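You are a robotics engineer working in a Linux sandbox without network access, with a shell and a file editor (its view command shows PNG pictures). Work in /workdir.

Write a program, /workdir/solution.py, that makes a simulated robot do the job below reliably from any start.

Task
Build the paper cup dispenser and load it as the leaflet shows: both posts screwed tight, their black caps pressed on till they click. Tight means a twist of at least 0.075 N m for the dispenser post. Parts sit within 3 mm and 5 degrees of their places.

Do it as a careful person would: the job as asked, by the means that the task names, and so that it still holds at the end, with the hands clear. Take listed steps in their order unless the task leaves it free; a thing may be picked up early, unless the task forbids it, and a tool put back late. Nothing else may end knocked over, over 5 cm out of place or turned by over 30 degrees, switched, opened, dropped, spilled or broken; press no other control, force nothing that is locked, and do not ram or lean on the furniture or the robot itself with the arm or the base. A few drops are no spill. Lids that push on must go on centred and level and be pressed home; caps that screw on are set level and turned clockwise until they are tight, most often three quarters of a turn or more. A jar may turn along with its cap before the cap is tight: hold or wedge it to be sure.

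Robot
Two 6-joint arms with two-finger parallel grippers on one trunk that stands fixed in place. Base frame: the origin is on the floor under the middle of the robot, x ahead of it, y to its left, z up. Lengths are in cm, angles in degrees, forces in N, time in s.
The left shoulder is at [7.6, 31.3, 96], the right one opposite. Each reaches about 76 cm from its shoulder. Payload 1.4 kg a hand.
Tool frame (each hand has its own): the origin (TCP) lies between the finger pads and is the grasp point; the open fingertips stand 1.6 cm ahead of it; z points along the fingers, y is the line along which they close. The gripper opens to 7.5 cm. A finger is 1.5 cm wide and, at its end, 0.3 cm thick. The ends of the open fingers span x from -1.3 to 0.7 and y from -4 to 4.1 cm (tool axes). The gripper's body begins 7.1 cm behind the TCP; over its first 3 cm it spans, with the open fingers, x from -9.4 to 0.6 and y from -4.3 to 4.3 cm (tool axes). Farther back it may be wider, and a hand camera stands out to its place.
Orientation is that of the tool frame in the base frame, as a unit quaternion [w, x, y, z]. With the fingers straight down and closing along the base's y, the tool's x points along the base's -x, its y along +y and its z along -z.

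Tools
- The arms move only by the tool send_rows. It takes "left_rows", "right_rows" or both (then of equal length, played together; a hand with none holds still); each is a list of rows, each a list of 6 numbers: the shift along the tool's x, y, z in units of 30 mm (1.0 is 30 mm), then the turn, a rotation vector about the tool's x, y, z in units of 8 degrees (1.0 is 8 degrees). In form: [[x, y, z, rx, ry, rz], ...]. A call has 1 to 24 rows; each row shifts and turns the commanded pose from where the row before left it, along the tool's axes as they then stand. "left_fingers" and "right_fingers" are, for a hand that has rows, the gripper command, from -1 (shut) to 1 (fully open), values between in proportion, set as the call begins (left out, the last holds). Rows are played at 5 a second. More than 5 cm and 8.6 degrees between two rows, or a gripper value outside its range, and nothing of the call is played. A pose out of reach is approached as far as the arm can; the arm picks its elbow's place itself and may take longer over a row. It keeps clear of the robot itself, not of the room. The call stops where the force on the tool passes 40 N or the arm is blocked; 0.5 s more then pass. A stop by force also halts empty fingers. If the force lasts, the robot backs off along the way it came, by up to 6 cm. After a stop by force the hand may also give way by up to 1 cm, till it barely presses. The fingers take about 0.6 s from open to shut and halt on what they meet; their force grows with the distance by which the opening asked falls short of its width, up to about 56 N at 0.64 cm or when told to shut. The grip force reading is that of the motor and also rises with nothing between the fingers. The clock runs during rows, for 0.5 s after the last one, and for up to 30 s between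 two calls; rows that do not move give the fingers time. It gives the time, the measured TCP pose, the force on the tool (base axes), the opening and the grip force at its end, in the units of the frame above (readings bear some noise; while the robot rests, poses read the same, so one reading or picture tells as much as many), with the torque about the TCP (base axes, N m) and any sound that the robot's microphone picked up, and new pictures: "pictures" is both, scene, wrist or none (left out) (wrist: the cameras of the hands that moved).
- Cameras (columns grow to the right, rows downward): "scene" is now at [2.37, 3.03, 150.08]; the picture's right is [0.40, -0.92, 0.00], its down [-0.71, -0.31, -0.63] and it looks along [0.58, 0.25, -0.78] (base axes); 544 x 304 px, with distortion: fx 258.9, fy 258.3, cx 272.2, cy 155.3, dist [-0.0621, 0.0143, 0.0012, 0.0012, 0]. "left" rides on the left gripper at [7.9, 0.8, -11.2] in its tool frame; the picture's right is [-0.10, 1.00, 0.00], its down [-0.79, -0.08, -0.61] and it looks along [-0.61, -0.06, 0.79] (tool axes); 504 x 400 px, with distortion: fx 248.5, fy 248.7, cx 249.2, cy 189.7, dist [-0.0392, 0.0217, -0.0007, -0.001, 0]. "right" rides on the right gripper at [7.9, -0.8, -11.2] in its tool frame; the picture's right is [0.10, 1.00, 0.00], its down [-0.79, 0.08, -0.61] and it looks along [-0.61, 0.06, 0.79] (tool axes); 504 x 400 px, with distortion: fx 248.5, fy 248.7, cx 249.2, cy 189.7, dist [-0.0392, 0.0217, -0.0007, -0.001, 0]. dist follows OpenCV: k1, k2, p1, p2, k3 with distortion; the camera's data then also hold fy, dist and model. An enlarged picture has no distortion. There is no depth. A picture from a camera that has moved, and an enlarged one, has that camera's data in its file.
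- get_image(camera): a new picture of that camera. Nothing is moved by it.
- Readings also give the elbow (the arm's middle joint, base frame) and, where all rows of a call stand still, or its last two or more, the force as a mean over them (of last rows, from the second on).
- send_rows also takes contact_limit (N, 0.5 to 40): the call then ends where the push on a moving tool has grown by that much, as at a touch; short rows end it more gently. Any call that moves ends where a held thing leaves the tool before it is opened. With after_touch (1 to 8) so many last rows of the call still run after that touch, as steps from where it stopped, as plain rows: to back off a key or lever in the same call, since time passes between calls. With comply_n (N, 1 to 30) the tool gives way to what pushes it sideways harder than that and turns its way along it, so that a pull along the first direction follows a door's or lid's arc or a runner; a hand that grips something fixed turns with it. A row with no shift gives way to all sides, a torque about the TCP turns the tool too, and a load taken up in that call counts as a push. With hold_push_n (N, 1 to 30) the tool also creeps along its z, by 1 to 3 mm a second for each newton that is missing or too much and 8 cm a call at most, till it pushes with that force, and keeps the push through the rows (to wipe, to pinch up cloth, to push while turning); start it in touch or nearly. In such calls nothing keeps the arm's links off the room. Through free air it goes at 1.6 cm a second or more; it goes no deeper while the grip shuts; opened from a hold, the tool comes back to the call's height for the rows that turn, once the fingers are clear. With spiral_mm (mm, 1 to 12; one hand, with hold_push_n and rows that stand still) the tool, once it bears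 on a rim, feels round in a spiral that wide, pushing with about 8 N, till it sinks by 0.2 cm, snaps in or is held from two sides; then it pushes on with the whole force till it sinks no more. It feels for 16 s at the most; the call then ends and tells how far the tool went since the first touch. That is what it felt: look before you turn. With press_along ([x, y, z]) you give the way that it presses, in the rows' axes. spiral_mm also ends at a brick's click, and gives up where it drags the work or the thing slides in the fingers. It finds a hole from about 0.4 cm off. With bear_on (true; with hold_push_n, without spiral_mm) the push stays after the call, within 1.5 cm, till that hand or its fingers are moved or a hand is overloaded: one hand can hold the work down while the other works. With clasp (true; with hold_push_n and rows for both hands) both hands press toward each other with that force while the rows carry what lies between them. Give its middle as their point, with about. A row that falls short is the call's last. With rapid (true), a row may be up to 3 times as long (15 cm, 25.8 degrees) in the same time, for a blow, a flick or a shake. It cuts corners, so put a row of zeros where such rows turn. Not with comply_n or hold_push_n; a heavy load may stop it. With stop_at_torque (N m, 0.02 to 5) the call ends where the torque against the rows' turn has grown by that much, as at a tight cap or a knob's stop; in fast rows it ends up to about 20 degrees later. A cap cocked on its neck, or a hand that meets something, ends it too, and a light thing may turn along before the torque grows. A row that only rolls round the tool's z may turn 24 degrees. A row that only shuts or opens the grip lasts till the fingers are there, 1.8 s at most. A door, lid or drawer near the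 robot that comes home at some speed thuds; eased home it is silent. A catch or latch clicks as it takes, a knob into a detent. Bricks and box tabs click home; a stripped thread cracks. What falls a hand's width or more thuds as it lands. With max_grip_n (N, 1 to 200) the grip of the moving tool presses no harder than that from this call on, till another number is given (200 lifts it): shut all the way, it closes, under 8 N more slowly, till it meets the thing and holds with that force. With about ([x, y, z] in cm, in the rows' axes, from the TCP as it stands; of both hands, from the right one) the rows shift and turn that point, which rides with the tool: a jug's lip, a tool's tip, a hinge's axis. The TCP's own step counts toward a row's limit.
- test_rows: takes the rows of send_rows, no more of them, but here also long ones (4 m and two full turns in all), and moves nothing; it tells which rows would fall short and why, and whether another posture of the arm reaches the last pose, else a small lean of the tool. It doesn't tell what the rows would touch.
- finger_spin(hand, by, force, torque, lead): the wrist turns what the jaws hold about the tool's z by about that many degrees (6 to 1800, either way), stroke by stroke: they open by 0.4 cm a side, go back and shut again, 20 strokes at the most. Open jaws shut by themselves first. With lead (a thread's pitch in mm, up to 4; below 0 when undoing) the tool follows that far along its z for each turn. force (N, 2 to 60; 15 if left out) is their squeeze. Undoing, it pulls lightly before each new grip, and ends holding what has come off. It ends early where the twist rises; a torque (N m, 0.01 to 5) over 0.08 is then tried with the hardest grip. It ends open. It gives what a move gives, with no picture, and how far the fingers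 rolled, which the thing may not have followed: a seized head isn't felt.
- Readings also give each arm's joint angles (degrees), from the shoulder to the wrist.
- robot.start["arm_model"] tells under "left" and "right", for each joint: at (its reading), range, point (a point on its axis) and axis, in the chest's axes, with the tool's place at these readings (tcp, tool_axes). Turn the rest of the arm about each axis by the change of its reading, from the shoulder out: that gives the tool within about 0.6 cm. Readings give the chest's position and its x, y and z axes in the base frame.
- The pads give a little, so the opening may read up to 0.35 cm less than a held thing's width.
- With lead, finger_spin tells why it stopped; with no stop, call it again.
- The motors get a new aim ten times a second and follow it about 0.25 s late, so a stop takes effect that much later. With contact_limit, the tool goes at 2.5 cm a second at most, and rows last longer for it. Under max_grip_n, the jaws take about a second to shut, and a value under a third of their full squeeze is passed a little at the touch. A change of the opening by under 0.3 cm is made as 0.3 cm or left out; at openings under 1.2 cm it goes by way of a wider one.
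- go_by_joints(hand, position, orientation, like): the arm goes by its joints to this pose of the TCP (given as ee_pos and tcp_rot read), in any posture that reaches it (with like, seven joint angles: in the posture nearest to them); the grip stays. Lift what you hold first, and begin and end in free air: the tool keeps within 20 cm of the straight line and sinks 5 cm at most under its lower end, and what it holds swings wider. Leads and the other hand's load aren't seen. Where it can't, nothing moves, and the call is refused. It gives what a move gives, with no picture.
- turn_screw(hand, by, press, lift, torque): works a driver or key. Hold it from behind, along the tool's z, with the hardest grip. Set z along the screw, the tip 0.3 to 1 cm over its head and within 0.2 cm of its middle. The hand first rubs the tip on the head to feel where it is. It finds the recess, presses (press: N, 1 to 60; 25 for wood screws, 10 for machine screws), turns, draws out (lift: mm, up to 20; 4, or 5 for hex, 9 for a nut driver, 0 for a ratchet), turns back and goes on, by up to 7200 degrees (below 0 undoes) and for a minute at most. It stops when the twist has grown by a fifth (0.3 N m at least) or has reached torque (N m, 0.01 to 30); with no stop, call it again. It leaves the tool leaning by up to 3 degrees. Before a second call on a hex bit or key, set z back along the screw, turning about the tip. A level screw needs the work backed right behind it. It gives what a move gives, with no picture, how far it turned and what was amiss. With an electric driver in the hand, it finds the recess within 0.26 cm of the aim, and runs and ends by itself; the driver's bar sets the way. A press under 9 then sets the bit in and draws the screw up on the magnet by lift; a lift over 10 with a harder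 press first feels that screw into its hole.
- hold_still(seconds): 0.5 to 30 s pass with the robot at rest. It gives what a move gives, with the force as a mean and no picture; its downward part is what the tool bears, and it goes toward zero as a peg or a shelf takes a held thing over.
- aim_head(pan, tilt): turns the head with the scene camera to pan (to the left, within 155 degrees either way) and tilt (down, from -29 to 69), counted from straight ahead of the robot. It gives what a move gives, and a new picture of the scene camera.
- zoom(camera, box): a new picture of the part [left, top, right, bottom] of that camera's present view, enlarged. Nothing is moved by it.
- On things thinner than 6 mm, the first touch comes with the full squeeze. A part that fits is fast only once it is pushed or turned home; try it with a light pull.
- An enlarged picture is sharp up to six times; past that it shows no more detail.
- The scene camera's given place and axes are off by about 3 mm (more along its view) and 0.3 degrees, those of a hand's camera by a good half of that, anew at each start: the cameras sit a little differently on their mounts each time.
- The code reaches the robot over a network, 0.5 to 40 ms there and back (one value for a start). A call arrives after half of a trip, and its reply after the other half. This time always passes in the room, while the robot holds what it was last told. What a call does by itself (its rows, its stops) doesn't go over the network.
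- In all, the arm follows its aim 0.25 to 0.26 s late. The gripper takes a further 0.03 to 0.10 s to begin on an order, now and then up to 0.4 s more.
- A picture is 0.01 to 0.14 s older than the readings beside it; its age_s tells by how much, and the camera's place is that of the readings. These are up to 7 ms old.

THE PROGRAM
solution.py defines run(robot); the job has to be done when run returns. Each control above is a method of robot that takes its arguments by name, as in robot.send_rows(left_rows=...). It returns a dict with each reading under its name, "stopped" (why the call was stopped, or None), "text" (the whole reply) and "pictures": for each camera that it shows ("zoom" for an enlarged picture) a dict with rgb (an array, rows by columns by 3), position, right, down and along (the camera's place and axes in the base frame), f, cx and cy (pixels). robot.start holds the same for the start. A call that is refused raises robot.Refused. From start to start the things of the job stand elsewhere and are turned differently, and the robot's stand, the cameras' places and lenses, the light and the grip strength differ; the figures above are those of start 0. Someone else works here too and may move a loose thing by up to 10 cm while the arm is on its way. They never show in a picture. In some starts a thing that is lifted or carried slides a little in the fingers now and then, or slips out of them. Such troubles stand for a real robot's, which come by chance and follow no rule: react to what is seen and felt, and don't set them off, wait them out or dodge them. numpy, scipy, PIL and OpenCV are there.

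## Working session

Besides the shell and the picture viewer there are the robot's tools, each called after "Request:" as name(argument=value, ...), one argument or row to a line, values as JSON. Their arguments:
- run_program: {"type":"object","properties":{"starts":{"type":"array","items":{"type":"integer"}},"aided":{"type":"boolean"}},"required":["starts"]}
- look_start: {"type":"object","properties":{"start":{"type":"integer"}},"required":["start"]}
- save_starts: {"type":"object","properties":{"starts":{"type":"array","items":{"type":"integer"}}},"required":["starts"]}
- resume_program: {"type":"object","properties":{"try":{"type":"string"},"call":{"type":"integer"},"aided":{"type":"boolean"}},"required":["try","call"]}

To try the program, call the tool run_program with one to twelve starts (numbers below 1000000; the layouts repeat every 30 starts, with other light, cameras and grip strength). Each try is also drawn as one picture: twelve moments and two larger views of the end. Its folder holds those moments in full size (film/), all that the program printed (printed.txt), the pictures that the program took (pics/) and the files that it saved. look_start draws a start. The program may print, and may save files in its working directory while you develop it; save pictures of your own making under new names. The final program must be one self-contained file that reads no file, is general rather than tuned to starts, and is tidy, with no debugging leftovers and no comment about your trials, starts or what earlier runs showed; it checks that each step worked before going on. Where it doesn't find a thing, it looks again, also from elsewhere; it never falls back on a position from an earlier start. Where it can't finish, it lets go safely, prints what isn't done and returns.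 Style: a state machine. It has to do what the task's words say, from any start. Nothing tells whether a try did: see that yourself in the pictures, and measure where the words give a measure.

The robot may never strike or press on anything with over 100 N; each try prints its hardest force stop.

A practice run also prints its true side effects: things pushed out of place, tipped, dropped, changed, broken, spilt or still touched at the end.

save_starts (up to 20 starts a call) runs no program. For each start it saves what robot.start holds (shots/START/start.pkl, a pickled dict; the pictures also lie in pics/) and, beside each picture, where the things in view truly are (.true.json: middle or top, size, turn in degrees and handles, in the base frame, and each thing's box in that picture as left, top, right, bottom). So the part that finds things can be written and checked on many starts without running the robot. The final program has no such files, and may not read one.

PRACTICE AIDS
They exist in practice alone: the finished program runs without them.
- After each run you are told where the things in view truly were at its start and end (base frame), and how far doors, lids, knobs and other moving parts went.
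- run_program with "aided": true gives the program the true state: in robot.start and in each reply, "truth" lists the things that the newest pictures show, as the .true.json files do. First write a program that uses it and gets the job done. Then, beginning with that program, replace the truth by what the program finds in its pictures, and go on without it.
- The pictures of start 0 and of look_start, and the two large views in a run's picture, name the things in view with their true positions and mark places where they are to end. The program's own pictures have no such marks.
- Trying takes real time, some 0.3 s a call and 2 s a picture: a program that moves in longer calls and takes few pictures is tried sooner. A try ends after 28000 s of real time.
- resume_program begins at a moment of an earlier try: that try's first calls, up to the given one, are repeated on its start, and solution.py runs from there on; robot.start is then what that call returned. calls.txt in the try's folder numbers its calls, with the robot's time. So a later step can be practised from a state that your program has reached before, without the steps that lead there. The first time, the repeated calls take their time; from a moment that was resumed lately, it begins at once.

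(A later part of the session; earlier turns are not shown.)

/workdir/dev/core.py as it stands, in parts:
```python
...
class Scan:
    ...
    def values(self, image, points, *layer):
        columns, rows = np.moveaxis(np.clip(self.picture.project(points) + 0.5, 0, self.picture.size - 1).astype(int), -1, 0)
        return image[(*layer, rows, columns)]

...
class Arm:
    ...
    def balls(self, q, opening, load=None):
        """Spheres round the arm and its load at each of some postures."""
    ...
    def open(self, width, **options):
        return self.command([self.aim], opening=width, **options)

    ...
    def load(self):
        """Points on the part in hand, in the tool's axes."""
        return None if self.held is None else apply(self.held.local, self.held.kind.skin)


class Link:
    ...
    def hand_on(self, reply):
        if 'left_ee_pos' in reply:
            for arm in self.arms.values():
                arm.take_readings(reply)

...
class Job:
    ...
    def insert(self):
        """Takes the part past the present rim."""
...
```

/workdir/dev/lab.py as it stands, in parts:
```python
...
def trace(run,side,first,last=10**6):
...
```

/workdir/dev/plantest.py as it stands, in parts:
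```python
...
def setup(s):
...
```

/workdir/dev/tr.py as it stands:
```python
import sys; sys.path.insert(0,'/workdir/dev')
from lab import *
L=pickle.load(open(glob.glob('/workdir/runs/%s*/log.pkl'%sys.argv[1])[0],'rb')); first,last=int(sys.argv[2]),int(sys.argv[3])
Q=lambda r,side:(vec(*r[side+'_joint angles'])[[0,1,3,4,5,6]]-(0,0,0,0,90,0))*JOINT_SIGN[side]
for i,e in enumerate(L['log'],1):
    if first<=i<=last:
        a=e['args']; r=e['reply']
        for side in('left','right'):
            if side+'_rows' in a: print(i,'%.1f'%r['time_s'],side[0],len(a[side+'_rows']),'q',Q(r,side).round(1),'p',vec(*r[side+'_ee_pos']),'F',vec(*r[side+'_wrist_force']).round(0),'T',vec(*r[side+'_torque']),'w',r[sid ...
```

View /workdir/m.png

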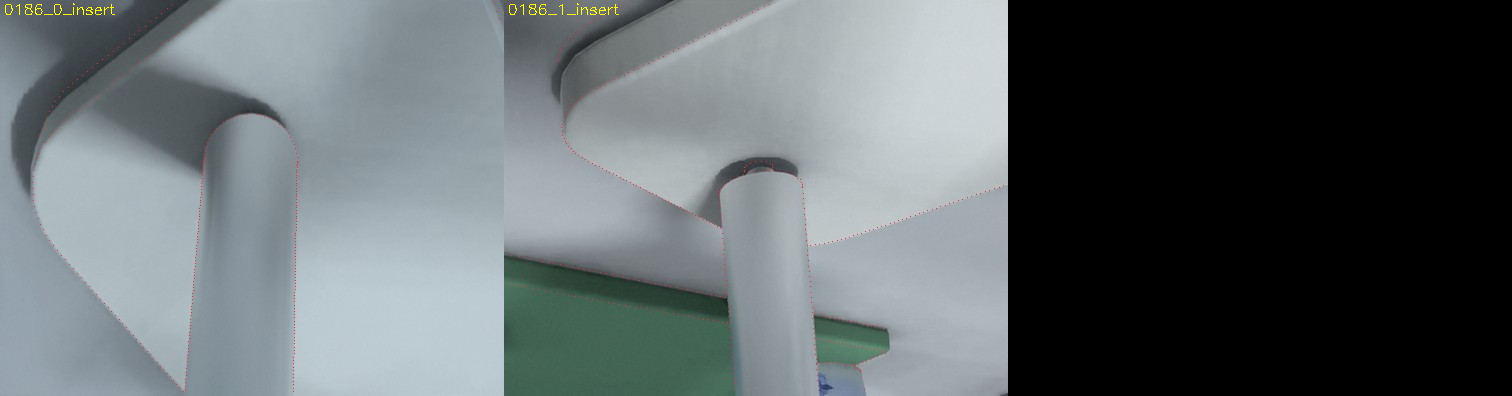

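```bash
cd /workdir && cat > dev/t.sh <<'EOF'
#!/bin/bash
# usage: t.sh run first last
awk -v a=$2 -v b=$3 '{n=substr($1,2)+0; if(n>=a&&n<=b)print}' /workdir/runs/$1*/trace.txt | sed -e 's/  */ /g; s/\[ /[/g; s/ \]/]/g; s/true-est/T/; s/ yaw 0.0//; s/hand out of reach, approached as far as the arm can/OOR/' | cut -c1-${4:-190}
EOF
chmod +x dev/t.sh; grep -n "SETBACK\|^.*\] PICK" runs/023_start110/trace.txt | cut -c1-200; dev/t.sh 023_start110 270 420
```

```text
35:[46 60s] PICK post left w 1.2 at [ 0.   0.  12.2] tilt 28 cost 0.1 
87:[137 263s] PICK post right w 1.2 at [ 0.   0.  12.2] tilt 28 cost 0.1 
139:[222 454s] PICK blue plate left w 1.0 at [0.8  3.04 1.27] tilt 28 cost 2.1 
247:[406 638s] SETBACK in insert blue plate the blue plate does not go in
340:[592 833s] SETBACK in insert blue plate a move was stopped in row 13 (left hand): the force on the tool passed its limit at 40 N (the readings are from after the stop)
404:[677 919s] SETBACK in insert blue plate the blue plate does not go in
454:[776 1003s] PICK collar left w 0.3 at [0.07 2.9  3.19] tilt -14 cost 1.2 
491:[839 1063s] PICK tube left w 5.5 at [0.  0.  8.2] tilt 35 cost 0.3 
530:[906 1121s] PICK white plate right w 2.6 at [-5.39  0.    1.22] tilt 35 cost 0.8 
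573:[971 1186s] PICK cap left w 1.7 at [-0.18  0.    2.09] tilt 21 cost 0.9 
615:[1043 1252s] PICK cap left w 1.7 at [-0.18  0.    2.09] tilt 21 cost 1.1 
657:[1122 1323s] PICK cups right w 4.8 at [ 0.  0. 10.] tilt 56 cost 0.4 
704:[1220 1406s] PICK lid left w 1.7 at [-0.29  0.    3.27] tilt 28 cost 0.5 
[271 498s] look ['l2', 'r2'] all 0.76 blue plate 0.83/436 moved [-0.01 -0.01 0.01] 0.2 off [-0. -0.01 18.59] lean 2.5 yaw 0.1 T [0.09 0.17 -0.02] tilt 2 z0 18.3
[277 504s] settle False off [0.02 -0.04 18.41] lean 2.4 yaw 0.1 miss [-0.05 0. -0.46] lag [0.1 3.1 -0.44 -0.79 0.07 0.29]
[279 504s] look ['l2', 'r2'] all 0.76 blue plate 0.82/438 moved [0. -0.01 -0.01] 0.1 off [0.02 -0.05 18.4] lean 2.3 yaw 0.1 T [0.14 0.18 -0.03] tilt 2 z0 18.1
[285 510s] settle False off [0.03 -0.04 18.37] lean 2.3 yaw 0.1 miss [-0.05 0. -0.42] lag [0.09 3.71 -0.45 -0.78 0.06 0.29]
[285 510s] INSERT
[285 510s] feed False off [0.03 -0.04 18.37] lean 2.3 yaw 0.1 miss [-0.06 0. -1.37] lag [0.09 3.71 -0.45 -0.78 0.06 0.29]
[286 515s] ! ['left OOR: row 22 (row 22: the arm would meet the other arm; short by 0.4 cm and 1.0 degrees)']
[286 515s] wiggle 0.8 off [-0.14 0.02 17.79] lean 3.0 yaw -1.1 lag [0.09 3.37 -1.07 0.02 0.57 1.59]
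[286 515s] feed False off [-0.14 0.02 17.79] lean 3.0 yaw -1.1 miss [0.09 0.11 -0.79] lag [0.09 3.37 -1.07 0.02 0.57 1.59]
[287 519s] ! ['left OOR: row 21 (row 21: the arm would meet the other arm; short by 0.4 cm and 2.0 degrees)']
[287 519s] wiggle 1.3 off [-0.4 -0.06 17.79] lean 3.2 yaw -2.0 lag [0.13 3.39 -1.08 0.3 1.35 2.4]
[287 519s] feed False off [-0.4 -0.06 17.79] lean 3.2 yaw -2.0 miss [0.16 0.37 -0.79] lag [0.13 3.39 -1.08 0.3 1.35 2.4]
[288 521s] ! ['left OOR: row 6 (row 6: the arm would meet the other arm; short by 0.4 cm and 2.0 degrees)']
[288 521s] wiggle 1.8 off [-0.43 -0.05 17.76] lean 3.1 yaw -2.2 lag [0.22 3.51 -1.28 0.49 1.34 2.5]
[288 521s] feed False off [-0.43 -0.05 17.76] lean 3.1 yaw -2.2 miss [0.18 0.39 -0.76] lag [0.22 3.51 -1.28 0.49 1.34 2.5]
[290 521s] look ['l2', 'r2'] all 0.76 blue plate 0.82/420 moved [0.13 0.18 0.04] 0.5 off [-0.21 -0.06 17.8] lean 2.7 yaw -2.0 T [0.15 0.17 -0.03] tilt 2 z0 17.5
[292 522s] best_of blue plate 0.80 from first 0.02 0.6 T [0.07 0.29 0.03] tilt 3 z0 19.9
[292 522s] look ['l2'] all 0.70 blue plate 0.82/215 moved [0.2 0.17 0.12] 0.6 off [-0.65 0.55 20.56] lean 2.9 yaw -4.0 T [-0.12 0.12 -0.1] tilt 3 z0 19.9
[292 522s] ALIGN
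[302 532s] feed False off [0.06 -0.02 19.53] lean 1.2 yaw 0.1 miss [-0.05 -0.04 -1.13] lag [0.3 2.25 -0.96 0.39 1.3 0.83]
[304 532s] look ['l2', 'r2'] all 0.75 blue plate 0.82/458 moved [-0.19 -0.16 -0.05] 1.0 off [-0.18 0.05 19.47] lean 1.5 yaw -0.7 T [0.13 0.18 -0.1] tilt 1 z0 19.2
[305 533s] ! ['left OOR: row 1 (row 1: the arm would meet the other arm; short by 0.7 cm and 1.0 degrees)']
[306 534s] ! ['left OOR: row 1 (row 1: the arm would meet the other arm; short by 0.8 cm and 1.0 degrees)']
[310 538s] settle False off [-0.03 0.15 18.07] lean 2.7 yaw -0.2 miss [0.14 -0.06 -0.12] lag [0.29 4.81 -1.65 -0.29 1.64 2.35]
[312 538s] look ['l2', 'r2'] all 0.76 blue plate 0.82/426 moved [-0.01 -0.06 0.] 0.2 off [-0.08 0.12 18.07] lean 2.7 yaw -0.4 T [0.13 0.16 -0.] tilt 2 z0 17.8
[318 544s] settle False off [-0.06 -0.03 18.22] lean 2.4 yaw 0.3 miss [0.01 0.07 -0.27] lag [0.19 3.27 -1.05 0.08 1.54 1.8]
[320 544s] look ['l2', 'r2'] all 0.76 blue plate 0.82/426 moved [0.01 0.04 0.] 0.1 off [-0.02 -0.01 18.22] lean 2.4 yaw 0.4 T [0.09 0.18 -0.04] tilt 2 z0 17.9
[321 545s] settle True off [-0.01 0.01 18.16] lean 2.4 yaw 0.3 miss [0.01 0.01 -0.21] lag [0.16 3.29 -1.2 0.22 1.53 1.16]
[321 545s] INSERT
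[321 545s] feed False off [-0.01 0.01 18.16] lean 2.4 yaw 0.3 miss [0. 0.01 -1.16] lag [0.16 3.29 -1.2 0.22 1.53 1.16]
[322 550s] wiggle 0.8 off [-0.05 0.02 17.82] lean 2.5 yaw -0.0 lag [0.09 3.35 -2.03 1.12 1.94 1.65]
[322 550s] feed False off [-0.05 0.02 17.82] lean 2.5 yaw -0.0 miss [0.04 0.04 -0.82] lag [0.09 3.35 -2.03 1.12 1.94 1.65]
[323 555s] ! ['left OOR: row 21 (row 21: the arm would meet the other arm; short by 0.7 cm and 4.0 degrees)']
[323 555s] wiggle 1.3 off [-0.2 0.05 17.83] lean 2.8 yaw -1.1 lag [0.34 3.22 -1.82 0.98 2.02 2.66]
[323 555s] feed False off [-0.2 0.05 17.83] lean 2.8 yaw -1.1 miss [0.14 0.14 -0.83] lag [0.34 3.22 -1.82 0.98 2.02 2.66]
[324 557s] ! ['left OOR: row 7 (row 7: the arm would meet the other arm; short by 0.4 cm and 2.0 degrees)']
[324 557s] wiggle 1.8 off [-0.26 0.07 17.82] lean 2.9 yaw -1.2 lag [0.3 3.21 -1.8 0.91 2.24 2.76]
[324 557s] feed False off [-0.26 0.07 17.82] lean 2.9 yaw -1.2 miss [0.19 0.18 -0.83] lag [0.3 3.21 -1.8 0.91 2.24 2.76]
[326 557s] look ['l2', 'r2'] all 0.76 blue plate 0.81/421 moved [0.09 0.11 -0.05] 0.2 off [-0.12 0.05 17.78] lean 2.9 yaw -1.1 T [0.09 0.13 -0.01] tilt 2 z0 17.4
[328 558s] best_of blue plate 0.79 from first 0.02 0.6 T [0.03 0.23 -0.03] tilt 4 z0 19.7
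[328 558s] look ['l2'] all 0.69 blue plate 0.81/214 moved [0.06 0.05 -0.03] 0.2 off [-0.89 0.99 20.26] lean 4.0 yaw -3.5 T [-0.03 0.18 0.] tilt 4 z0 19.7
[328 558s] ALIGN
[336 566s] feed False off [0.05 -0.05 19.71] lean 1.0 yaw 0.1 miss [-0.08 -0.01 -1.31] lag [0.29 2.17 -0.85 -0.52 1.87 0.62]
[338 566s] look ['l2', 'r2'] all 0.75 blue plate 0.81/461 moved [-0.14 -0.2 0.06] 0.8 off [-0.2 -0.05 19.77] lean 1.0 yaw -0.6 T [0.05 0.15 -0.09] tilt 0 z0 19.6
[339 567s] ! ['left OOR: row 1 (row 1: the arm would meet the other arm; short by 1.0 cm and 1.0 degrees)']
[340 568s] ! ['left OOR: row 1 (row 1: the arm would meet the other arm; short by 0.9 cm and 1.0 degrees)']
[341 569s] ! ['left OOR: row 1 (row 1: the arm would meet the other arm; short by 0.9 cm and 1.0 degrees)']
[342 570s] ! ['left OOR: row 2 (row 2: the arm would meet the other arm; short by 0.4 cm and 0.0 degrees)']
[344 571s] settle False off [-0.11 0.09 18.41] lean 2.4 yaw -0.2 miss [0.13 0.05 -0.46] lag [0.19 6.95 -1.35 -0.22 1.77 2.07]
[346 571s] look ['l2', 'r2'] all 0.75 blue plate 0.82/432 moved [-0. -0.04 -0.] 0.1 off [-0.15 0.06 18.41] lean 2.4 yaw -0.4 T [0.12 0.14 -0.03] tilt 2 z0 18.1
[352 577s] settle False off [-0.05 0.07 18.2] lean 2.5 yaw -0.3 miss [0.08 0.01 -0.25] lag [0.19 7.26 -1.62 -0.2 1.76 2.43]
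[354 577s] look ['l2', 'r2'] all 0.75 blue plate 0.82/427 moved [-0.03 -0.02 0.01] 0.0 off [-0.09 0.08 18.21] lean 2.5 yaw -0.3 T [0.1 0.18 -0.04] tilt 2 z0 17.9
[360 583s] settle False off [0.01 -0.06 18.09] lean 2.2 yaw -0.0 miss [-0.06 0.02 -0.14] lag [0.2 5.72 -1.72 -0.2 1.78 0.01]
[360 583s] INSERT
[360 583s] feed False off [0.01 -0.06 18.09] lean 2.2 yaw -0.0 miss [-0.07 0.02 -1.09] lag [0.2 5.72 -1.72 -0.2 1.78 0.01]
[361 588s] ! ['left OOR: row 22 (row 22: the arm would meet the other arm; short by 0.4 cm and 1.0 degrees)']
[361 588s] wiggle 0.8 off [-0.25 -0.14 18.11] lean 2.1 yaw -0.1 lag [0.3 5.91 -1.89 0.04 2.64 -0.29]
[361 588s] feed False off [-0.25 -0.14 18.11] lean 2.1 yaw -0.1 miss [0.01 0.29 -1.11] lag [0.3 5.91 -1.89 0.04 2.64 -0.29]
[362 593s] ! ['left OOR: row 21 (row 21: the arm would meet the other arm; short by 0.6 cm and 3.0 degrees)']
[362 593s] wiggle 1.3 off [-0.34 -0.05 18.23] lean 2.4 yaw -2.1 lag [0.32 6.25 -2.13 0.48 2.85 2.02]
[362 593s] feed False off [-0.34 -0.05 18.23] lean 2.4 yaw -2.1 miss [0.13 0.31 -1.23] lag [0.32 6.25 -2.13 0.48 2.85 2.02]
[363 595s] ! ['left OOR: row 7 (row 7: the arm would meet the other arm; short by 0.3 cm and 2.0 degrees)']
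[363 595s] wiggle 1.8 off [-0.43 -0.05 18.19] lean 2.4 yaw -2.2 lag [0.31 6.33 -2.34 0.67 3.15 2.12]
[363 595s] feed False off [-0.43 -0.05 18.19] lean 2.4 yaw -2.2 miss [0.18 0.39 -1.19] lag [0.31 6.33 -2.34 0.67 3.15 2.12]
[365 595s] look ['l2', 'r2'] all 0.75 blue plate 0.82/416 moved [0.14 0.19 0.04] 0.4 off [-0.19 -0.06 18.23] lean 2.2 yaw -1.9 T [0.14 0.14 -0.05] tilt 2 z0 17.9
[367 596s] best_of blue plate 0.79 from first 0.07 0.6 T [-0.05 0.18 -0.12] tilt 5 z0 22.0
[367 596s] look ['l2'] all 0.69 blue plate 0.81/214 moved [0.09 0.05 -0.07] 0.2 off [-1.27 0.49 22.72] lean 4.2 yaw -4.2 T [-0.14 0.12 -0.05] tilt 5 z0 22.0
[367 596s] ALIGN
[391 619s] feed True off [0.03 0. 18.41] lean 2.3 yaw -0.0 miss [-0.02 -0.03 -0.01] lag [0.38 2.19 -1.29 1.14 1.12 0.41]
[393 619s] look ['l2', 'r2'] all 0.76 blue plate 0.82/437 moved [-0.13 -0.09 0.04] 0.7 off [-0.11 0.06 18.45] lean 2.4 yaw -0.7 T [0.1 0.11 -0.07] tilt 2 z0 18.1
[399 624s] settle False off [-0.11 0.06 18.43] lean 2.4 yaw -0.7 miss [0.11 0.06 -0.48] lag [0.37 2.81 -1.3 1.14 1.55 4.24]
[399 624s] INSERT
[399 624s] feed False off [-0.11 0.06 18.43] lean 2.4 yaw -0.7 miss [0.1 0.06 -1.43] lag [0.37 2.81 -1.3 1.14 1.55 4.24]
[400 629s] ! ['left OOR: row 21 (row 21: the arm would meet the other arm; short by 0.3 cm and 1.0 degrees)']
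[400 629s] wiggle 0.8 off [-0.18 0.11 17.87] lean 2.7 yaw -0.5 lag [0.47 2.5 -2. 1.75 1.65 3.84]
[401 630s] feed False off [-0.18 0.11 17.88] lean 2.7 yaw -0.4 miss [0.18 0.1 -0.88] lag [0.48 2.87 -2.07 1.55 2.07 4.17]
[402 635s] ! ['left OOR: row 21 (row 21: the arm would meet the other arm; short by 0.5 cm and 3.0 degrees)']
[402 635s] wiggle 1.3 off [-0.19 0.09 17.7] lean 2.6 yaw -1.5 lag [0.47 3.09 -2.81 2.6 2.27 5.58]
[403 636s] feed False off [-0.24 0.12 17.75] lean 2.6 yaw -0.9 miss [0.23 0.14 -0.75] lag [0.57 3.37 -2.68 2.18 2.53 6.01]
[404 638s] ! ['left OOR: row 7 (row 7: the arm would meet the other arm; short by 0.3 cm and 2.0 degrees)']
[404 638s] wiggle 1.8 off [-0.33 0.09 17.76] lean 2.5 yaw -0.8 lag [0.67 3.44 -2.74 2.24 2.64 5.7]
[404 638s] feed False off [-0.33 0.09 17.76] lean 2.5 yaw -0.8 miss [0.25 0.24 -0.76] lag [0.67 3.44 -2.74 2.24 2.64 5.7]
[406 638s] look ['l2', 'r2'] all 0.75 blue plate 0.82/414 moved [0.1 0.1 0.03] 0.7 off [-0.2 0.06 17.79] lean 2.2 yaw -0.2 T [0.05 0.17 -0.01] tilt 2 z0 17.5
[406 638s] SETBACK in insert blue plate the blue plate does not go in
[406 638s] RECOVER
[407 639s] ! ['left OOR: row 1 (row 1: the arm would meet the other arm; short by 2.9 cm and 6.0 degrees)']
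[408 639s] best_of blue plate 0.79 from first 0.03 0.4 T [0.03 0.17 0.02] tilt 2 z0 17.5
[408 639s] look ['l2'] all 0.73 blue plate 0.81/204 moved [0.02 0. 0.] 0.1 off [-0.17 0.03 17.76] lean 2.0 yaw 0.2 T [0.01 0.17 0.02] tilt 2 z0 17.5
[408 639s] REVIEW
[409 640s] ! ['left OOR: row 1 (row 1: the arm would meet the other arm; short by 0.6 cm and 0.0 degrees)']
[416 645s] check board 0.59 board 0.00 foot 0.33 lid 0.52 white plate 0.60 cups 0.47 collar 0.55 cap 0.42 cap 0.36 tube 0.00
[417 652s] REDIRECT
[417 652s] CARRY blue plate left w 1.0 at [0.74 2.98 1.26] tilt 27 cost 0.6 
[419 656s] best_of blue plate 0.79 from first 0.02 0.1 T [0.01 0.14 -0.05] tilt 1 z0 20.4
[419 656s] look ['l2'] all 0.72 blue plate 0.80/215 moved [-0.03 0.01 0.01] 0.1 off [-0.08 0.14 20.64] lean 1.7 yaw -0.3 T [0.04 0.13 -0.06] tilt 1 z0 20.4
```

```bash
cd /workdir && dev/t.sh 023_start110 574 612; dev/t.sh 023_start110 678 776; python dev/tr.py 023_start110 588 596; python - <<'EOF'
import sys; sys.path.insert(0,'dev')
from plantest import *
L=pickle.load(open('runs/023_start110/log.pkl','rb'))['log']
print({k:v for k,v in L[285]['reply'].items() if k not in('text','truth')})
job=setup(20); seen=0
for i,e in enumerate(L,1):
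    if 'left_ee_pos' in e['reply']:
        job.link.hand_on(e['reply'])
        if 'other arm' in e['reply']['text'] or i in(250,260,270):
            a,b=job.arms.values(); A=a.balls(a.q[None],a.opening)[0]; Bb=b.balls(b.q[None],b.opening)[0]
            D=cdist(A[:,:3],Bb[:,:3])-A[:,3:]-Bb[:,3]; m=np.unravel_index(D.argmin(),D.shape); seen+=1
            if seen%4==1: print(i,'%.1f'%D.min(),m[0]-len(A),m[1]-len(Bb),A[m[0]],Bb[m[1]],a.q,b.q)
EOF
```

```text
[579 812s] feed False off [0.01 -0.23 19.25] lean 2.9 yaw -1.0 miss [-0.22 0.12 -2.25] lag [-39.36 27.07 -0.87 21.32 93.37 20.49]
[580 817s] wiggle 1.3 off [-0.05 -0.47 20.1] lean 4.4 yaw -1.8 lag [-39.31 28.39 -1.49 22.49 93.68 21.29]
[588 825s] feed False off [7.01 -7.78 30.43] lean 40.6 yaw -19.2 miss [-10.41 -1.78 -13.36] lag [-60. 44.77 -40.57 137.52 137.32 78.96]
[589 830s] wiggle 1.8 off [7. -7.95 31.78] lean 42.3 yaw -19.2 lag [-60.1 45.48 -40.01 137.92 137.81 78.86]
[589 830s] feed False off [7. -7.95 31.78] lean 42.3 yaw -19.2 miss [-10.56 -1.69 -14.71] lag [-60.1 45.48 -40.01 137.92 137.81 78.86]
[591 830s] look ['l2', 'r2'] all 0.80 blue plate 0.78/245 moved [0.26 -0.17 -0.03] 2.0 off [7. -8.26 31.76] lean 41.4 yaw -18.3 T [-0.2 0.24 -0.] tilt 42 z0 27.9
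[592 833s] ! ['stopped in row 13 (left hand): the force on the tool passed its limit at 40 N (the readings are from after the stop); the commanded pose is now the measured one']
[592 833s] SETBACK in insert blue plate a move was stopped in row 13 (left hand): the force on the tool passed its limit at 40 N (the readings are from after the stop)
[592 833s] RECOVER
[593 833s] best_of blue plate 0.81 from first 0.11 1.5 T [0.29 0.09 0.2] tilt 79 z0 -0.3
[593 833s] look ['l2'] all 0.65 blue plate 0.83/211 moved [0.49 -0.09 0.4] 0.5 off [8.69 0.06 7.22] lean 78.2 yaw -3.6 T [-0.21 0.18 -0.2] tilt 79 z0 -0.3
[593 833s] REVIEW
[602 845s] check board 0.69 board 0.60 LOST foot 0.36 lid 0.66 white plate 0.63 cups 0.54 collar 0.05 LOST cap 0.42 cap 0.02 LOST tube 0.31
[679 920s] best_of blue plate 0.78 from first 0.07 0.5 T [-0.12 0.07 0.01] tilt 7 z0 26.2
[679 920s] look ['l2'] all 0.70 blue plate 0.80/216 moved [-0.04 -0.07 0.1] 0.1 off [1.39 -0.26 26.98] lean 6.1 yaw 1.7 T [-0.08 0.14 -0.09] tilt 7 z0 26.2
[679 920s] REVIEW
[687 930s] check board 0.71 board 0.66 foot 0.37 lid 0.66 white plate 0.63 cups 0.56 collar 0.56 cap 0.42 cap 0.41 tube 0.34
[687 930s] REDIRECT
[687 930s] CARRY blue plate left w 1.0 at [0.76 2.97 1.31] tilt 27 cost 0.7 
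[689 936s] best_of blue plate 0.79 from first 0.03 0.5 T [-0.12 0.1 -0.02] tilt 2 z0 22.3
[689 936s] look ['l2'] all 0.71 blue plate 0.81/215 moved [-0.03 -0.03 -0.1] 0.1 off [-0.37 -0.06 22.5] lean 1.0 yaw -0.0 T [-0.09 0.13 0.08] tilt 2 z0 22.3
[691 936s] look ['l1', 's4'] all 0.68 blue plate 0.78/176 moved [0.01 0. 0.05] 0.1 off [-0.37 -0.07 22.55] lean 1.0 yaw -0.1 T [0. 0.13 0.03] tilt 2 z0 22.3
[693 936s] look ['l2', 's6'] all 0.74 blue plate 0.83/295 moved [0.02 -0.01 -0.] 0.0 off [-0.37 -0.09 22.55] lean 1.0 yaw -0.1 T [-0.02 0.13 0.03] tilt 2 z0 22.3
[695 941s] look ['r1'] all 0.61 blue plate 0.60/86 moved [-0.04 -0. 0.04] 0.1 off [-0.43 -0.09 22.61] lean 1.1 yaw -0.2 T [0.02 0.19 -0.03] tilt 2 z0 22.3
[695 941s] ALIGN
[698 942s] look ['l2', 'r3'] all 0.74 blue plate 0.80/490 moved [-0.07 -0.04 0.05] 0.4 off [-0.25 0.11 20.99] lean 0.5 yaw -0.5 T [0.08 0.13 -0.01] tilt 0 z0 20.8
[703 947s] settle True off [0.03 -0.03 20.16] lean 0.6 yaw 0.2 miss [-0.04 -0.01 -0.01] lag [-0.19 -0.49 -0.26 0.2 0.04 0.19]
[705 947s] look ['l2', 'r3'] all 0.73 blue plate 0.80/476 moved [0.09 0.14 -0.02] 0.2 off [0.19 -0.04 20.14] lean 0.5 yaw 0.4 T [0.03 0.13 -0.06] tilt 0 z0 20.0
[709 951s] settle True off [-0.02 -0.02 20.25] lean 0.5 yaw -0.1 miss [-0. 0.03 -0.1] lag [-0.07 -0.26 -0.39 0.17 -0.3 -0.3]
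[711 951s] look ['l2', 'r3'] all 0.73 blue plate 0.80/477 moved [-0.02 -0.05 0.01] 0.1 off [-0.09 -0.02 20.26] lean 0.5 yaw -0.2 T [-0.02 0.15 -0.08] tilt 0 z0 20.1
[712 953s] settle True off [-0.02 0.03 20.24] lean 0.6 yaw -0.2 miss [0.04 0. -0.09] lag [0.19 -0.27 -0.38 0.08 -0.33 -0.2]
[712 953s] INSERT
[717 957s] feed True off [-0.07 0.13 19.13] lean 1.7 yaw 0.3 miss [0.15 -0. 0.06] lag [0.27 0.94 -0.84 0.1 -0.21 -0.03]
[717 957s] feed True off [-0.07 0.13 19.13] lean 1.7 yaw 0.3 miss [0.15 -0. 0.06] lag [0.27 0.94 -0.84 0.1 -0.21 -0.03]
[719 957s] look ['l2', 'r3'] all 0.74 blue plate 0.82/458 moved [-0.01 -0.08 -0.01] 0.1 off [-0.15 0.09 19.12] lean 1.7 yaw 0.3 T [0.01 0.15 -0.04] tilt 1 z0 18.9
[719 957s] ALIGN
[723 962s] feed True off [-0.08 0.01 18.43] lean 2.5 yaw 0.1 miss [0.05 0.07 -0.03] lag [0.46 0.78 -0.35 -0.23 -0.22 -0.27]
[725 962s] look ['l2', 'r3'] all 0.74 blue plate 0.82/449 moved [0.09 -0.09 0.08] 0.3 off [-0.12 -0.12 18.51] lean 2.2 T [-0.09 0.22 -0.13] tilt 2 z0 18.1
[731 968s] settle False off [-0.02 -0.02 18.03] lean 2.9 yaw -0.1 miss [-0.01 0.03 -0.08] lag [-0.19 -0.6 -0.45 0.19 -0.19 0.2]
[733 968s] look ['l2', 'r3'] all 0.75 blue plate 0.82/447 moved [-0.05 0.16 -0.11] 0.4 off [0.09 0.1 17.92] lean 3.2 yaw 0.1 T [-0.01 0.14 -0.03] tilt 3 z0 17.6
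[739 974s] settle False off [0.03 0.03 18.24] lean 2.8 yaw 0.2 miss [0.01 -0.04 -0.29] lag [-0.19 -0.61 -0.19 -0.2 -0.21 0.3]
[741 974s] look ['l2', 'r3'] all 0.74 blue plate 0.82/446 moved [0.02 0.05 0.02] 0.1 off [0.08 0.04 18.26] lean 2.8 yaw 0.3 T [0.03 0.07 -0.08] tilt 2 z0 18.0
[747 980s] settle False off [0.02 -0.07 18.1] lean 2.7 yaw 0.1 miss [-0.07 0.02 -0.15] lag [0.16 0.42 -0.47 0.2 -0.13 -0.18]
[747 980s] INSERT
[753 985s] feed True off [-0. -0.03 16.82] lean 3.3 yaw 0.2 miss [-0.02 0.02 0.18] lag [0.02 -1.03 0.08 -0.17 -0.22 -0.38]
[753 985s] feed True off [-0. -0.03 16.82] lean 3.3 yaw 0.2 miss [-0.02 0.02 0.08] lag [0.02 -1.03 0.08 -0.17 -0.22 -0.38]
[755 985s] look ['l2', 'r3'] all 0.72 blue plate 0.81/440 moved [0.02 -0. -0.] 0.2 off [-0. -0.05 16.82] lean 3.3 yaw 0.1 T [0. 0.09 -0.04] tilt 3 z0 16.5
[755 985s] SLIDE
[759 989s] feed True off [-0.01 -0.05 12.7] lean 0.2 miss [-0.04 0.03 0.13] lag [0.25 0.65 0.06 0.25 -0.48 -0.36]
[759 989s] feed True off [-0.01 -0.05 12.7] lean 0.2 miss [-0.04 0.03 0.13] lag [0.25 0.65 0.06 0.25 -0.48 -0.36]
[759 989s] RELEASE turned 0
[761 991s] INSPECT
[764 991s] look ['s4', 'l1', 'r3'] all 0.67 foot 0.57/108 moved [0.01 0.03 -0.] 0.4 off [0. -0. 8.4] lean 0.4 T [0.17 0. 1.18] tilt 0 z0 0.0
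[764 991s] best_of blue plate 0.78 from first 0.15 0.3 T [-0.02 0.09 0.1] tilt 0 z0 8.4
[764 991s] look ['s4', 'l1', 'r3'] all 0.74 blue plate 0.81/234 moved [-0.03 -0.01 0.03] 0.3 off [0.07 -0.08 8.41] lean 0.5 yaw -0.0 T [0.01 0.1 0.07] tilt 0 z0 8.4
[764 991s] REVIEW
[773 1003s] check board 0.70 board 0.67 foot 0.26 lid 0.66 white plate 0.63 cups 0.57 collar 0.56 cap 0.41 cap 0.42 tube 0.31
[773 1003s] LOOK_AHEAD
[773 1003s] CHOOSE
[776 1003s] best_of collar 0.53 from first 0.35 0.7 T [0.35 -0.19 -0.14] tilt 0 z0 0.8
[776 1003s] look ['s6', 'l6', 'r6'] all 0.79 foot 0.83/50 moved [-0.01 0.01 -0.] 0.1 T [0.18 -0.01 1.18] tilt 0 z0 0.0
[776 1003s] PICK collar left w 0.3 at [0.07 2.9 3.19] tilt -14 cost 1.2 
588 824.6 l 3 q [-12.9  19.4  92.    8.4   2.6  31.2] p [ 59.12  16.24 102.36] F [ 1. -1. -1.] T [0.   0.01 0.01] w 0.96 {}
589 829.7 l 23 q [-12.8  18.6  91.4   8.    2.1  31.3] p [ 59.29  16.14 103.6 ] F [ 4. -1.  1.] T [-0.01  0.    0.07] w 0.96 {}
592 833.0 l 24 q [  2.5  49.7 126.5 -47.3 -34.   99. ] p [51.29 19.1  77.8 ] F [ 0. -1. -2.] T [ 0.01 -0.09 -0.01] w 0.96 {} stopped in row 13 (left hand): the force on the tool passed its limit at 40 N (the reading
594 839.1 l 24 q [ 37.1   8.1 106.   56.3 -29.9 -47. ] p [34.39 44.6  94.01] F [ 1.  1. -0.] T [0.02 0.03 0.06] w 0.96 {}
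595 840.5 l 4 q [ 43.   -0.3 103.   74.  -29.9 -72.7] p [28.99 45.13 98.9 ] F [ 1.  0. -2.] T [ 0.01 -0.02  0.02] w 0.96 {}
596 844.8 r 19 q [-46.4  -6.3 106.   73.3  34.7  73.3] p [ 28.17 -44.58 100.57] F [ 3. -1.  0.] T [0.02 0.01 0.  ] w 7.46 {}
{'stopped': None, 'time_s': 514.7, 'left_ee_pos': [47.7, 13.85, 92.06], 'left_tcp_rot': [0.208, -0.276, 0.933, 0.095], 'left_wrist_force': [-2.7, 2.0, -2.0], 'left_torque': [0.02, -0.03, 0.0], 'left_gripper_width': 0.96, 'left_grasp_force': 50.9, 'left_joint angles': [25.6, 34.9, 0.0, 72.2, 61.6, 114.2, 56.1], 'left_elbow': [21.41, 22.6, 117.6], 'left hand out of reach, approached as far as the arm can': 'row 22 (row 22: the arm would meet the other arm; short by 0.4 cm and 1.0 degrees)', 'right_ee_pos': [49.07, 4.47, 100.53], 'right_tcp_rot': [-0.29, 0.639, -0.618, -0.355], 'right_wrist_force': [-0.2, -0.3, 0.3], 'right_torque': [-0.01, 0.0, 0.03], 'right_gripper_width': 7.46, 'right_grasp_force': 0.1, 'right_joint angles': [27.8, 55.8, 0.0, 25.7, 71.5, 40.5, -51.6], 'right_elbow': [27.11, -18.9, 110.8], "left joints allow a turn about the tool's z of": [0.0, -60.0], 'chest position': [0.0, -0.0, 95.99], 'chest axes': [[1.0, 0.0, 0.0], [0.0, 1.0, 0.0], [0.0, 0.0, 1.0]], 'head pan, tilt': [0.0, 56.1], 'pictures': {}}
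286 1.7 -22 -366 [ 44.13   9.94 112.35   3.4 ] [ 43.92   5.27 110.27   0.  ] [-25.64  34.94  72.22  61.6   24.18  56.1 ] [27.8  55.84 25.75 71.54 49.49 51.59]
306 2.2 -35 -467 [ 46.62   8.1  100.77   0.85] [ 45.25   5.41 100.53   0.  ] [-25.82  33.52  71.02  63.31  24.09  56.7 ] [27.82 55.85 25.78 71.51 49.51 51.6 ]
340 2.2 -35 -467 [ 46.66   8.09 101.01   0.85] [ 45.24   5.43 100.5    0.  ] [-25.93  33.37  70.72  63.54  24.59  57.  ] [27.82 55.91 25.79 71.48 49.6  51.5 ]
362 1.9 -23 -367 [ 44.71  10.56 110.99   3.4 ] [ 45.9    5.45 110.06   0.  ] [-25.68  34.49  71.99  61.7   23.61  55.3 ] [27.83 55.92 25.81 71.5  49.61 51.5 ]
404 1.5 -22 -366 [ 43.92   9.74 112.33   3.4 ] [ 43.91   5.33 110.18   0.  ] [-26.01  34.77  72.56  61.78  24.    57.  ] [27.85 55.93 25.84 71.45 49.61 51.49]
454 2.7 -35 -461 [ 46.76   8.24 100.65   0.85] [ 45.15   5.07 100.4    0.  ] [-25.52  34.32  69.91  64.09  23.79  55.6 ] [27.7  50.67 37.57 64.28 49.3  51.4 ]
463 2.7 -35 -461 [ 46.77   8.25 100.66   0.85] [ 45.15   5.08 100.39   0.  ] [-25.5   34.31  69.9   64.09  23.8   55.6 ] [27.71 50.69 37.57 64.27 49.3  51.4 ]
517 2.0 -23 -367 [ 44.54  10.41 110.43   3.4 ] [ 45.69   5.26 109.21   0.  ] [-25.91  34.43  73.35  60.73  24.59  56.7 ] [27.77 50.9  37.39 64.28 49.39 51.3 ]
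521 2.0 -23 -367 [ 44.54  10.41 110.42   3.4 ] [ 45.69   5.26 109.2    0.  ] [-25.91  34.44  73.35  60.73  24.59  56.7 ] [27.77 50.94 37.33 64.32 49.39 51.3 ]
525 2.0 -23 -367 [ 44.54  10.41 110.42   3.4 ] [ 45.7    5.26 109.2    0.  ] [-25.91  34.44  73.35  60.73  24.59  56.7 ] [27.76 50.94 37.34 64.3  49.41 51.28]
529 2.0 -23 -367 [ 44.54  10.41 110.42   3.4 ] [ 45.7    5.27 109.19   0.  ] [-25.91  34.44  73.35  60.73  24.59  56.7 ] [27.77 50.96 37.34 64.29 49.41 51.28]
533 2.0 -23 -367 [ 44.54  10.41 110.42   3.4 ] [ 45.7    5.27 109.19   0.  ] [-25.91  34.44  73.35  60.73  24.59  56.7 ] [27.77 50.96 37.34 64.29 49.41 51.28]
537 2.0 -23 -367 [ 44.54  10.41 110.42   3.4 ] [ 45.7    5.27 109.19   0.  ] [-25.91  34.44  73.35  60.73  24.59  56.7 ] [27.77 50.96 37.34 64.29 49.41 51.28]
661 2.6 -35 -453 [ 46.65   8.43 102.17   0.85] [ 45.21   5.35 101.67   0.  ] [-25.54  32.86  68.9   65.53  24.59  56.4 ] [28.17 52.31 33.42 66.43 48.89 50.9 ]
667 2.6 -35 -453 [ 46.64   8.43 102.15   0.85] [ 45.21   5.35 101.67   0.  ] [-25.55  32.88  68.92  65.53  24.58  56.4 ] [28.17 52.31 33.42 66.43 48.89 50.9 ]
671 2.6 -35 -453 [ 46.65   8.43 102.14   0.85] [ 45.21   5.35 101.67   0.  ] [-25.54  32.89  68.93  65.54  24.58  56.5 ] [28.17 52.32 33.43 66.43 48.89 50.9 ]
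```

```bash
cd /workdir && dev/t.sh 023_start111 300 340; dev/t.sh 023_start111 385 398;  dev/t.sh 023_start111 450 462; python dev/tr.py 023_start111 453 461; grep -h "robot's body" runs/0*/printed.txt | head
```

```text
[301 534s] look ['s5', 'l2', 'r3'] all 0.63 foot 0.73/59 moved [0.02 -0. -0.] 0.0 off [0. 0. 8.4] lean 0.3 T [0.27 -0.09 1.16] tilt 0 z0 0.0
[301 534s] best_of blue plate 0.73 from first 0.11 0.7 T [0.17 -0.09 -0.02] tilt 0 z0 8.4
[301 534s] look ['s5', 'l2', 'r3'] all 0.69 blue plate 0.78/179 moved [0. 0. -0.01] 0.3 off [0. -0.05 8.47] lean 0.7 yaw -0.6 T [0.16 -0.09 -0.01] tilt 0 z0 8.4
[301 534s] REVIEW
[310 546s] check board 0.66 board 0.73 foot 0.35 lid 0.67 white plate 0.65 cups 0.51 collar 0.59 cap 0.39 cap 0.30 tube 0.30
[310 546s] LOOK_AHEAD
[310 546s] CHOOSE
[313 546s] best_of collar 0.66 from first 0.12 0.1 T [0.14 -0.11 0.06] tilt 0 z0 0.8
[313 546s] look ['s6', 'l6', 'r6'] all 0.75 foot 0.66/53 moved [0. -0.01 -0.] 0.0 T [0.26 -0.1 1.16] tilt 0 z0 0.0
[313 546s] PICK collar left w 0.3 at [0.04 2.9 3.19] tilt 7 cost 0.7 
[317 553s] look ['l1', 'l3'] all 0.69 collar 0.66/568 moved [-0. 0.01 0.01] 0.3 T [0.19 -0.14 -0.02] tilt 0 z0 0.8
[319 554s] look ['l3'] all 0.67 collar 0.65/412 moved [-0. 0. 0.] 0.0 T [0.19 -0.14 -0.02] tilt 0 z0 0.8
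[324 559s] settle True miss [-0.01 0.01 0.01] lag [-0.18 -0.53 -0.04 0.24 0.09 -0.3]
[325 561s] LIFT opening 0.22
[327 562s] best_of collar 0.57 from first 0.33 0.2 T [0.19 -0.18 -0.06] tilt 0 z0 3.5
[327 562s] look ['l3'] all 0.63 collar 0.58/333 moved [-0.02 -0.01 -0.02] 0.1 off [23.55 0.16 3.64] lean 1.0 T [0.21 -0.17 -0.04] tilt 0 z0 3.5
[327 562s] REDIRECT
[327 562s] CARRY collar left w 0.3 at [-0.31 2.92 3.17] tilt 8 cost 0.1 
[327 562s] SETBACK in carry collar no free way for the left arm
[327 562s] RECOVER
[328 562s] best_of collar 0.57 from first 0.01 0.1 T [0.22 -0.17 -0.04] tilt 0 z0 3.5
[328 562s] look ['l3'] all 0.63 collar 0.59/332 moved [0.02 -0.01 -0.] 0.1 off [23.55 0.15 3.63] lean 0.9 T [0.2 -0.17 -0.04] tilt 0 z0 3.5
[328 562s] REVIEW
[335 569s] check board 0.67 board 0.74 foot 0.35 lid 0.65 white plate 0.65 cups 0.51 cap 0.44 cap 0.28 tube 0.29
[335 569s] REDIRECT
[335 569s] CARRY collar left w 0.3 at [-0.31 2.92 3.18] tilt 8 cost 0.1 
[338 577s] best_of collar 0.62 from first 0.04 0.3 T [0.23 -0.15 -0.06] tilt 0 z0 11.0
[338 577s] look ['l3'] all 0.66 collar 0.63/314 moved [0.09 -0.06 -0.06] 0.1 off [0.1 -0.16 11.07] lean 0.5 T [0.14 -0.09 -0.] tilt 0 z0 11.0
[340 577s] look ['l1', 's4'] all 0.67 collar 0.66/228 moved [-0.02 -0.03 -0.02] 0.1 off [0.08 -0.16 11.05] lean 0.5 T [0.16 -0.06 0.02] tilt 0 z0 10.9
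[388 623s] look ['l1', 'l2'] all 0.53 tube 0.42/310 moved [0.04 0.06 -0.06] 0.3 T [0.13 -0.11 0.08] tilt 0 z0 0.8
[390 624s] look ['l2'] all 0.50 tube 0.44/224 moved [0. 0. -0.] 0.1 T [0.13 -0.11 0.08] tilt 0 z0 0.8
[391 626s] settle True miss [-0.02 -0.02 0.02] lag [0.2 0.66 0.25 -0.07 0.25 -0.26]
[392 627s] LIFT opening 5.42
[394 629s] best_of tube 0.45 from first 0.13 3.9 T [-0.27 -0.07 0.17] tilt 0 z0 3.3
[394 629s] look ['l2'] all 0.56 tube 0.46/167 moved [-0. -0.02 -0.04] 0.1 off [19.42 -10.66 3.17] lean 4.7 T [-0.27 -0.05 0.21] tilt 0 z0 3.3
[394 629s] REDIRECT
[394 629s] CARRY tube left w 5.5 at [-0.52 0.19 8.01] tilt 18 cost 0.0 
[394 629s] SETBACK in carry tube no free way for the left arm
[394 629s] RECOVER
[395 629s] best_of tube 0.46 from first 0.01 0.1 T [-0.26 0.05 0.22] tilt 0 z0 3.3
[395 629s] look ['l2'] all 0.57 tube 0.47/169 moved [0.02 0.01 -0.01] 0.1 off [19.43 -10.69 3.16] lean 4.5 T [-0.28 0.04 0.22] tilt 0 z0 3.3
[395 629s] REVIEW
[453 692s] check board 0.66 board 0.75 foot 0.30 lid 0.66 white plate 0.65 cups 0.52 cap 0.39 cap 0.30
[453 692s] LOOK_AHEAD
[453 692s] CHOOSE
[456 692s] best_of white plate 0.74 from first 0.05 0.2 T [0.36 0.09 -0.03] tilt 0 z0 1.6
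[456 692s] look ['s6', 'l6', 'r5'] all 0.78 foot 0.00/0 moved [-0.01 -0.01 0.] 0.0 T [0.24 -0.07 1.17] tilt 0 z0 0.0
[456 692s] PICK white plate right w 2.6 at [-5.39 0. 1.22] tilt 35 cost 1.4 
[458 700s] ! ["right OOR: row 17 (row 17: the arm would meet the robot's body; short by 1.1 cm and 2.0 degrees)"]
[460 700s] look ['r1', 'r3'] all 0.76 white plate 0.88/462 moved [-0.01 0.01 -0.] 0.1 T [0.36 0.03 -0.05] tilt 0 z0 1.6
[462 701s] look ['r3'] all 0.85 white plate 0.86/325 moved [0.02 -0. -0.01] 0.1 T [0.34 0.03 -0.04] tilt 0 z0 1.6
457 695.7 r 1 q [-46.8  -7.9 106.9  72.2  34.   76.4] p [ 28.04 -45.1  100.77] F [ 0.  1. -2.] T [ 0.01  0.   -0.01] w 4.61 {'fingers': 0.22666666666666657}
458 699.7 r 18 q [ 26.2   2.  152.1  -4.6 -13.7 -22. ] p [ 31.81 -19.91  80.23] F [ 0. -1.  1.] T [ 0.    0.07 -0.03] w 4.61 {} right hand out of reach, approached as far as the arm can: row 17 (row 17: the arm would m
461 701.3 r 3 q [ 28.6  11.4 152.5 -17.1 -15.8 -26.3] p [ 33.27 -18.18  77.83] F [ 0. -1.  3.] T [-0.04  0.1   0.06] w 4.61 {}
[458 700s]    ! ["right hand out of reach, approached as far as the arm can: row 17 (row 17: the arm would meet the robot's body; short by 1.1 cm and 2.0 degrees)"]
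```

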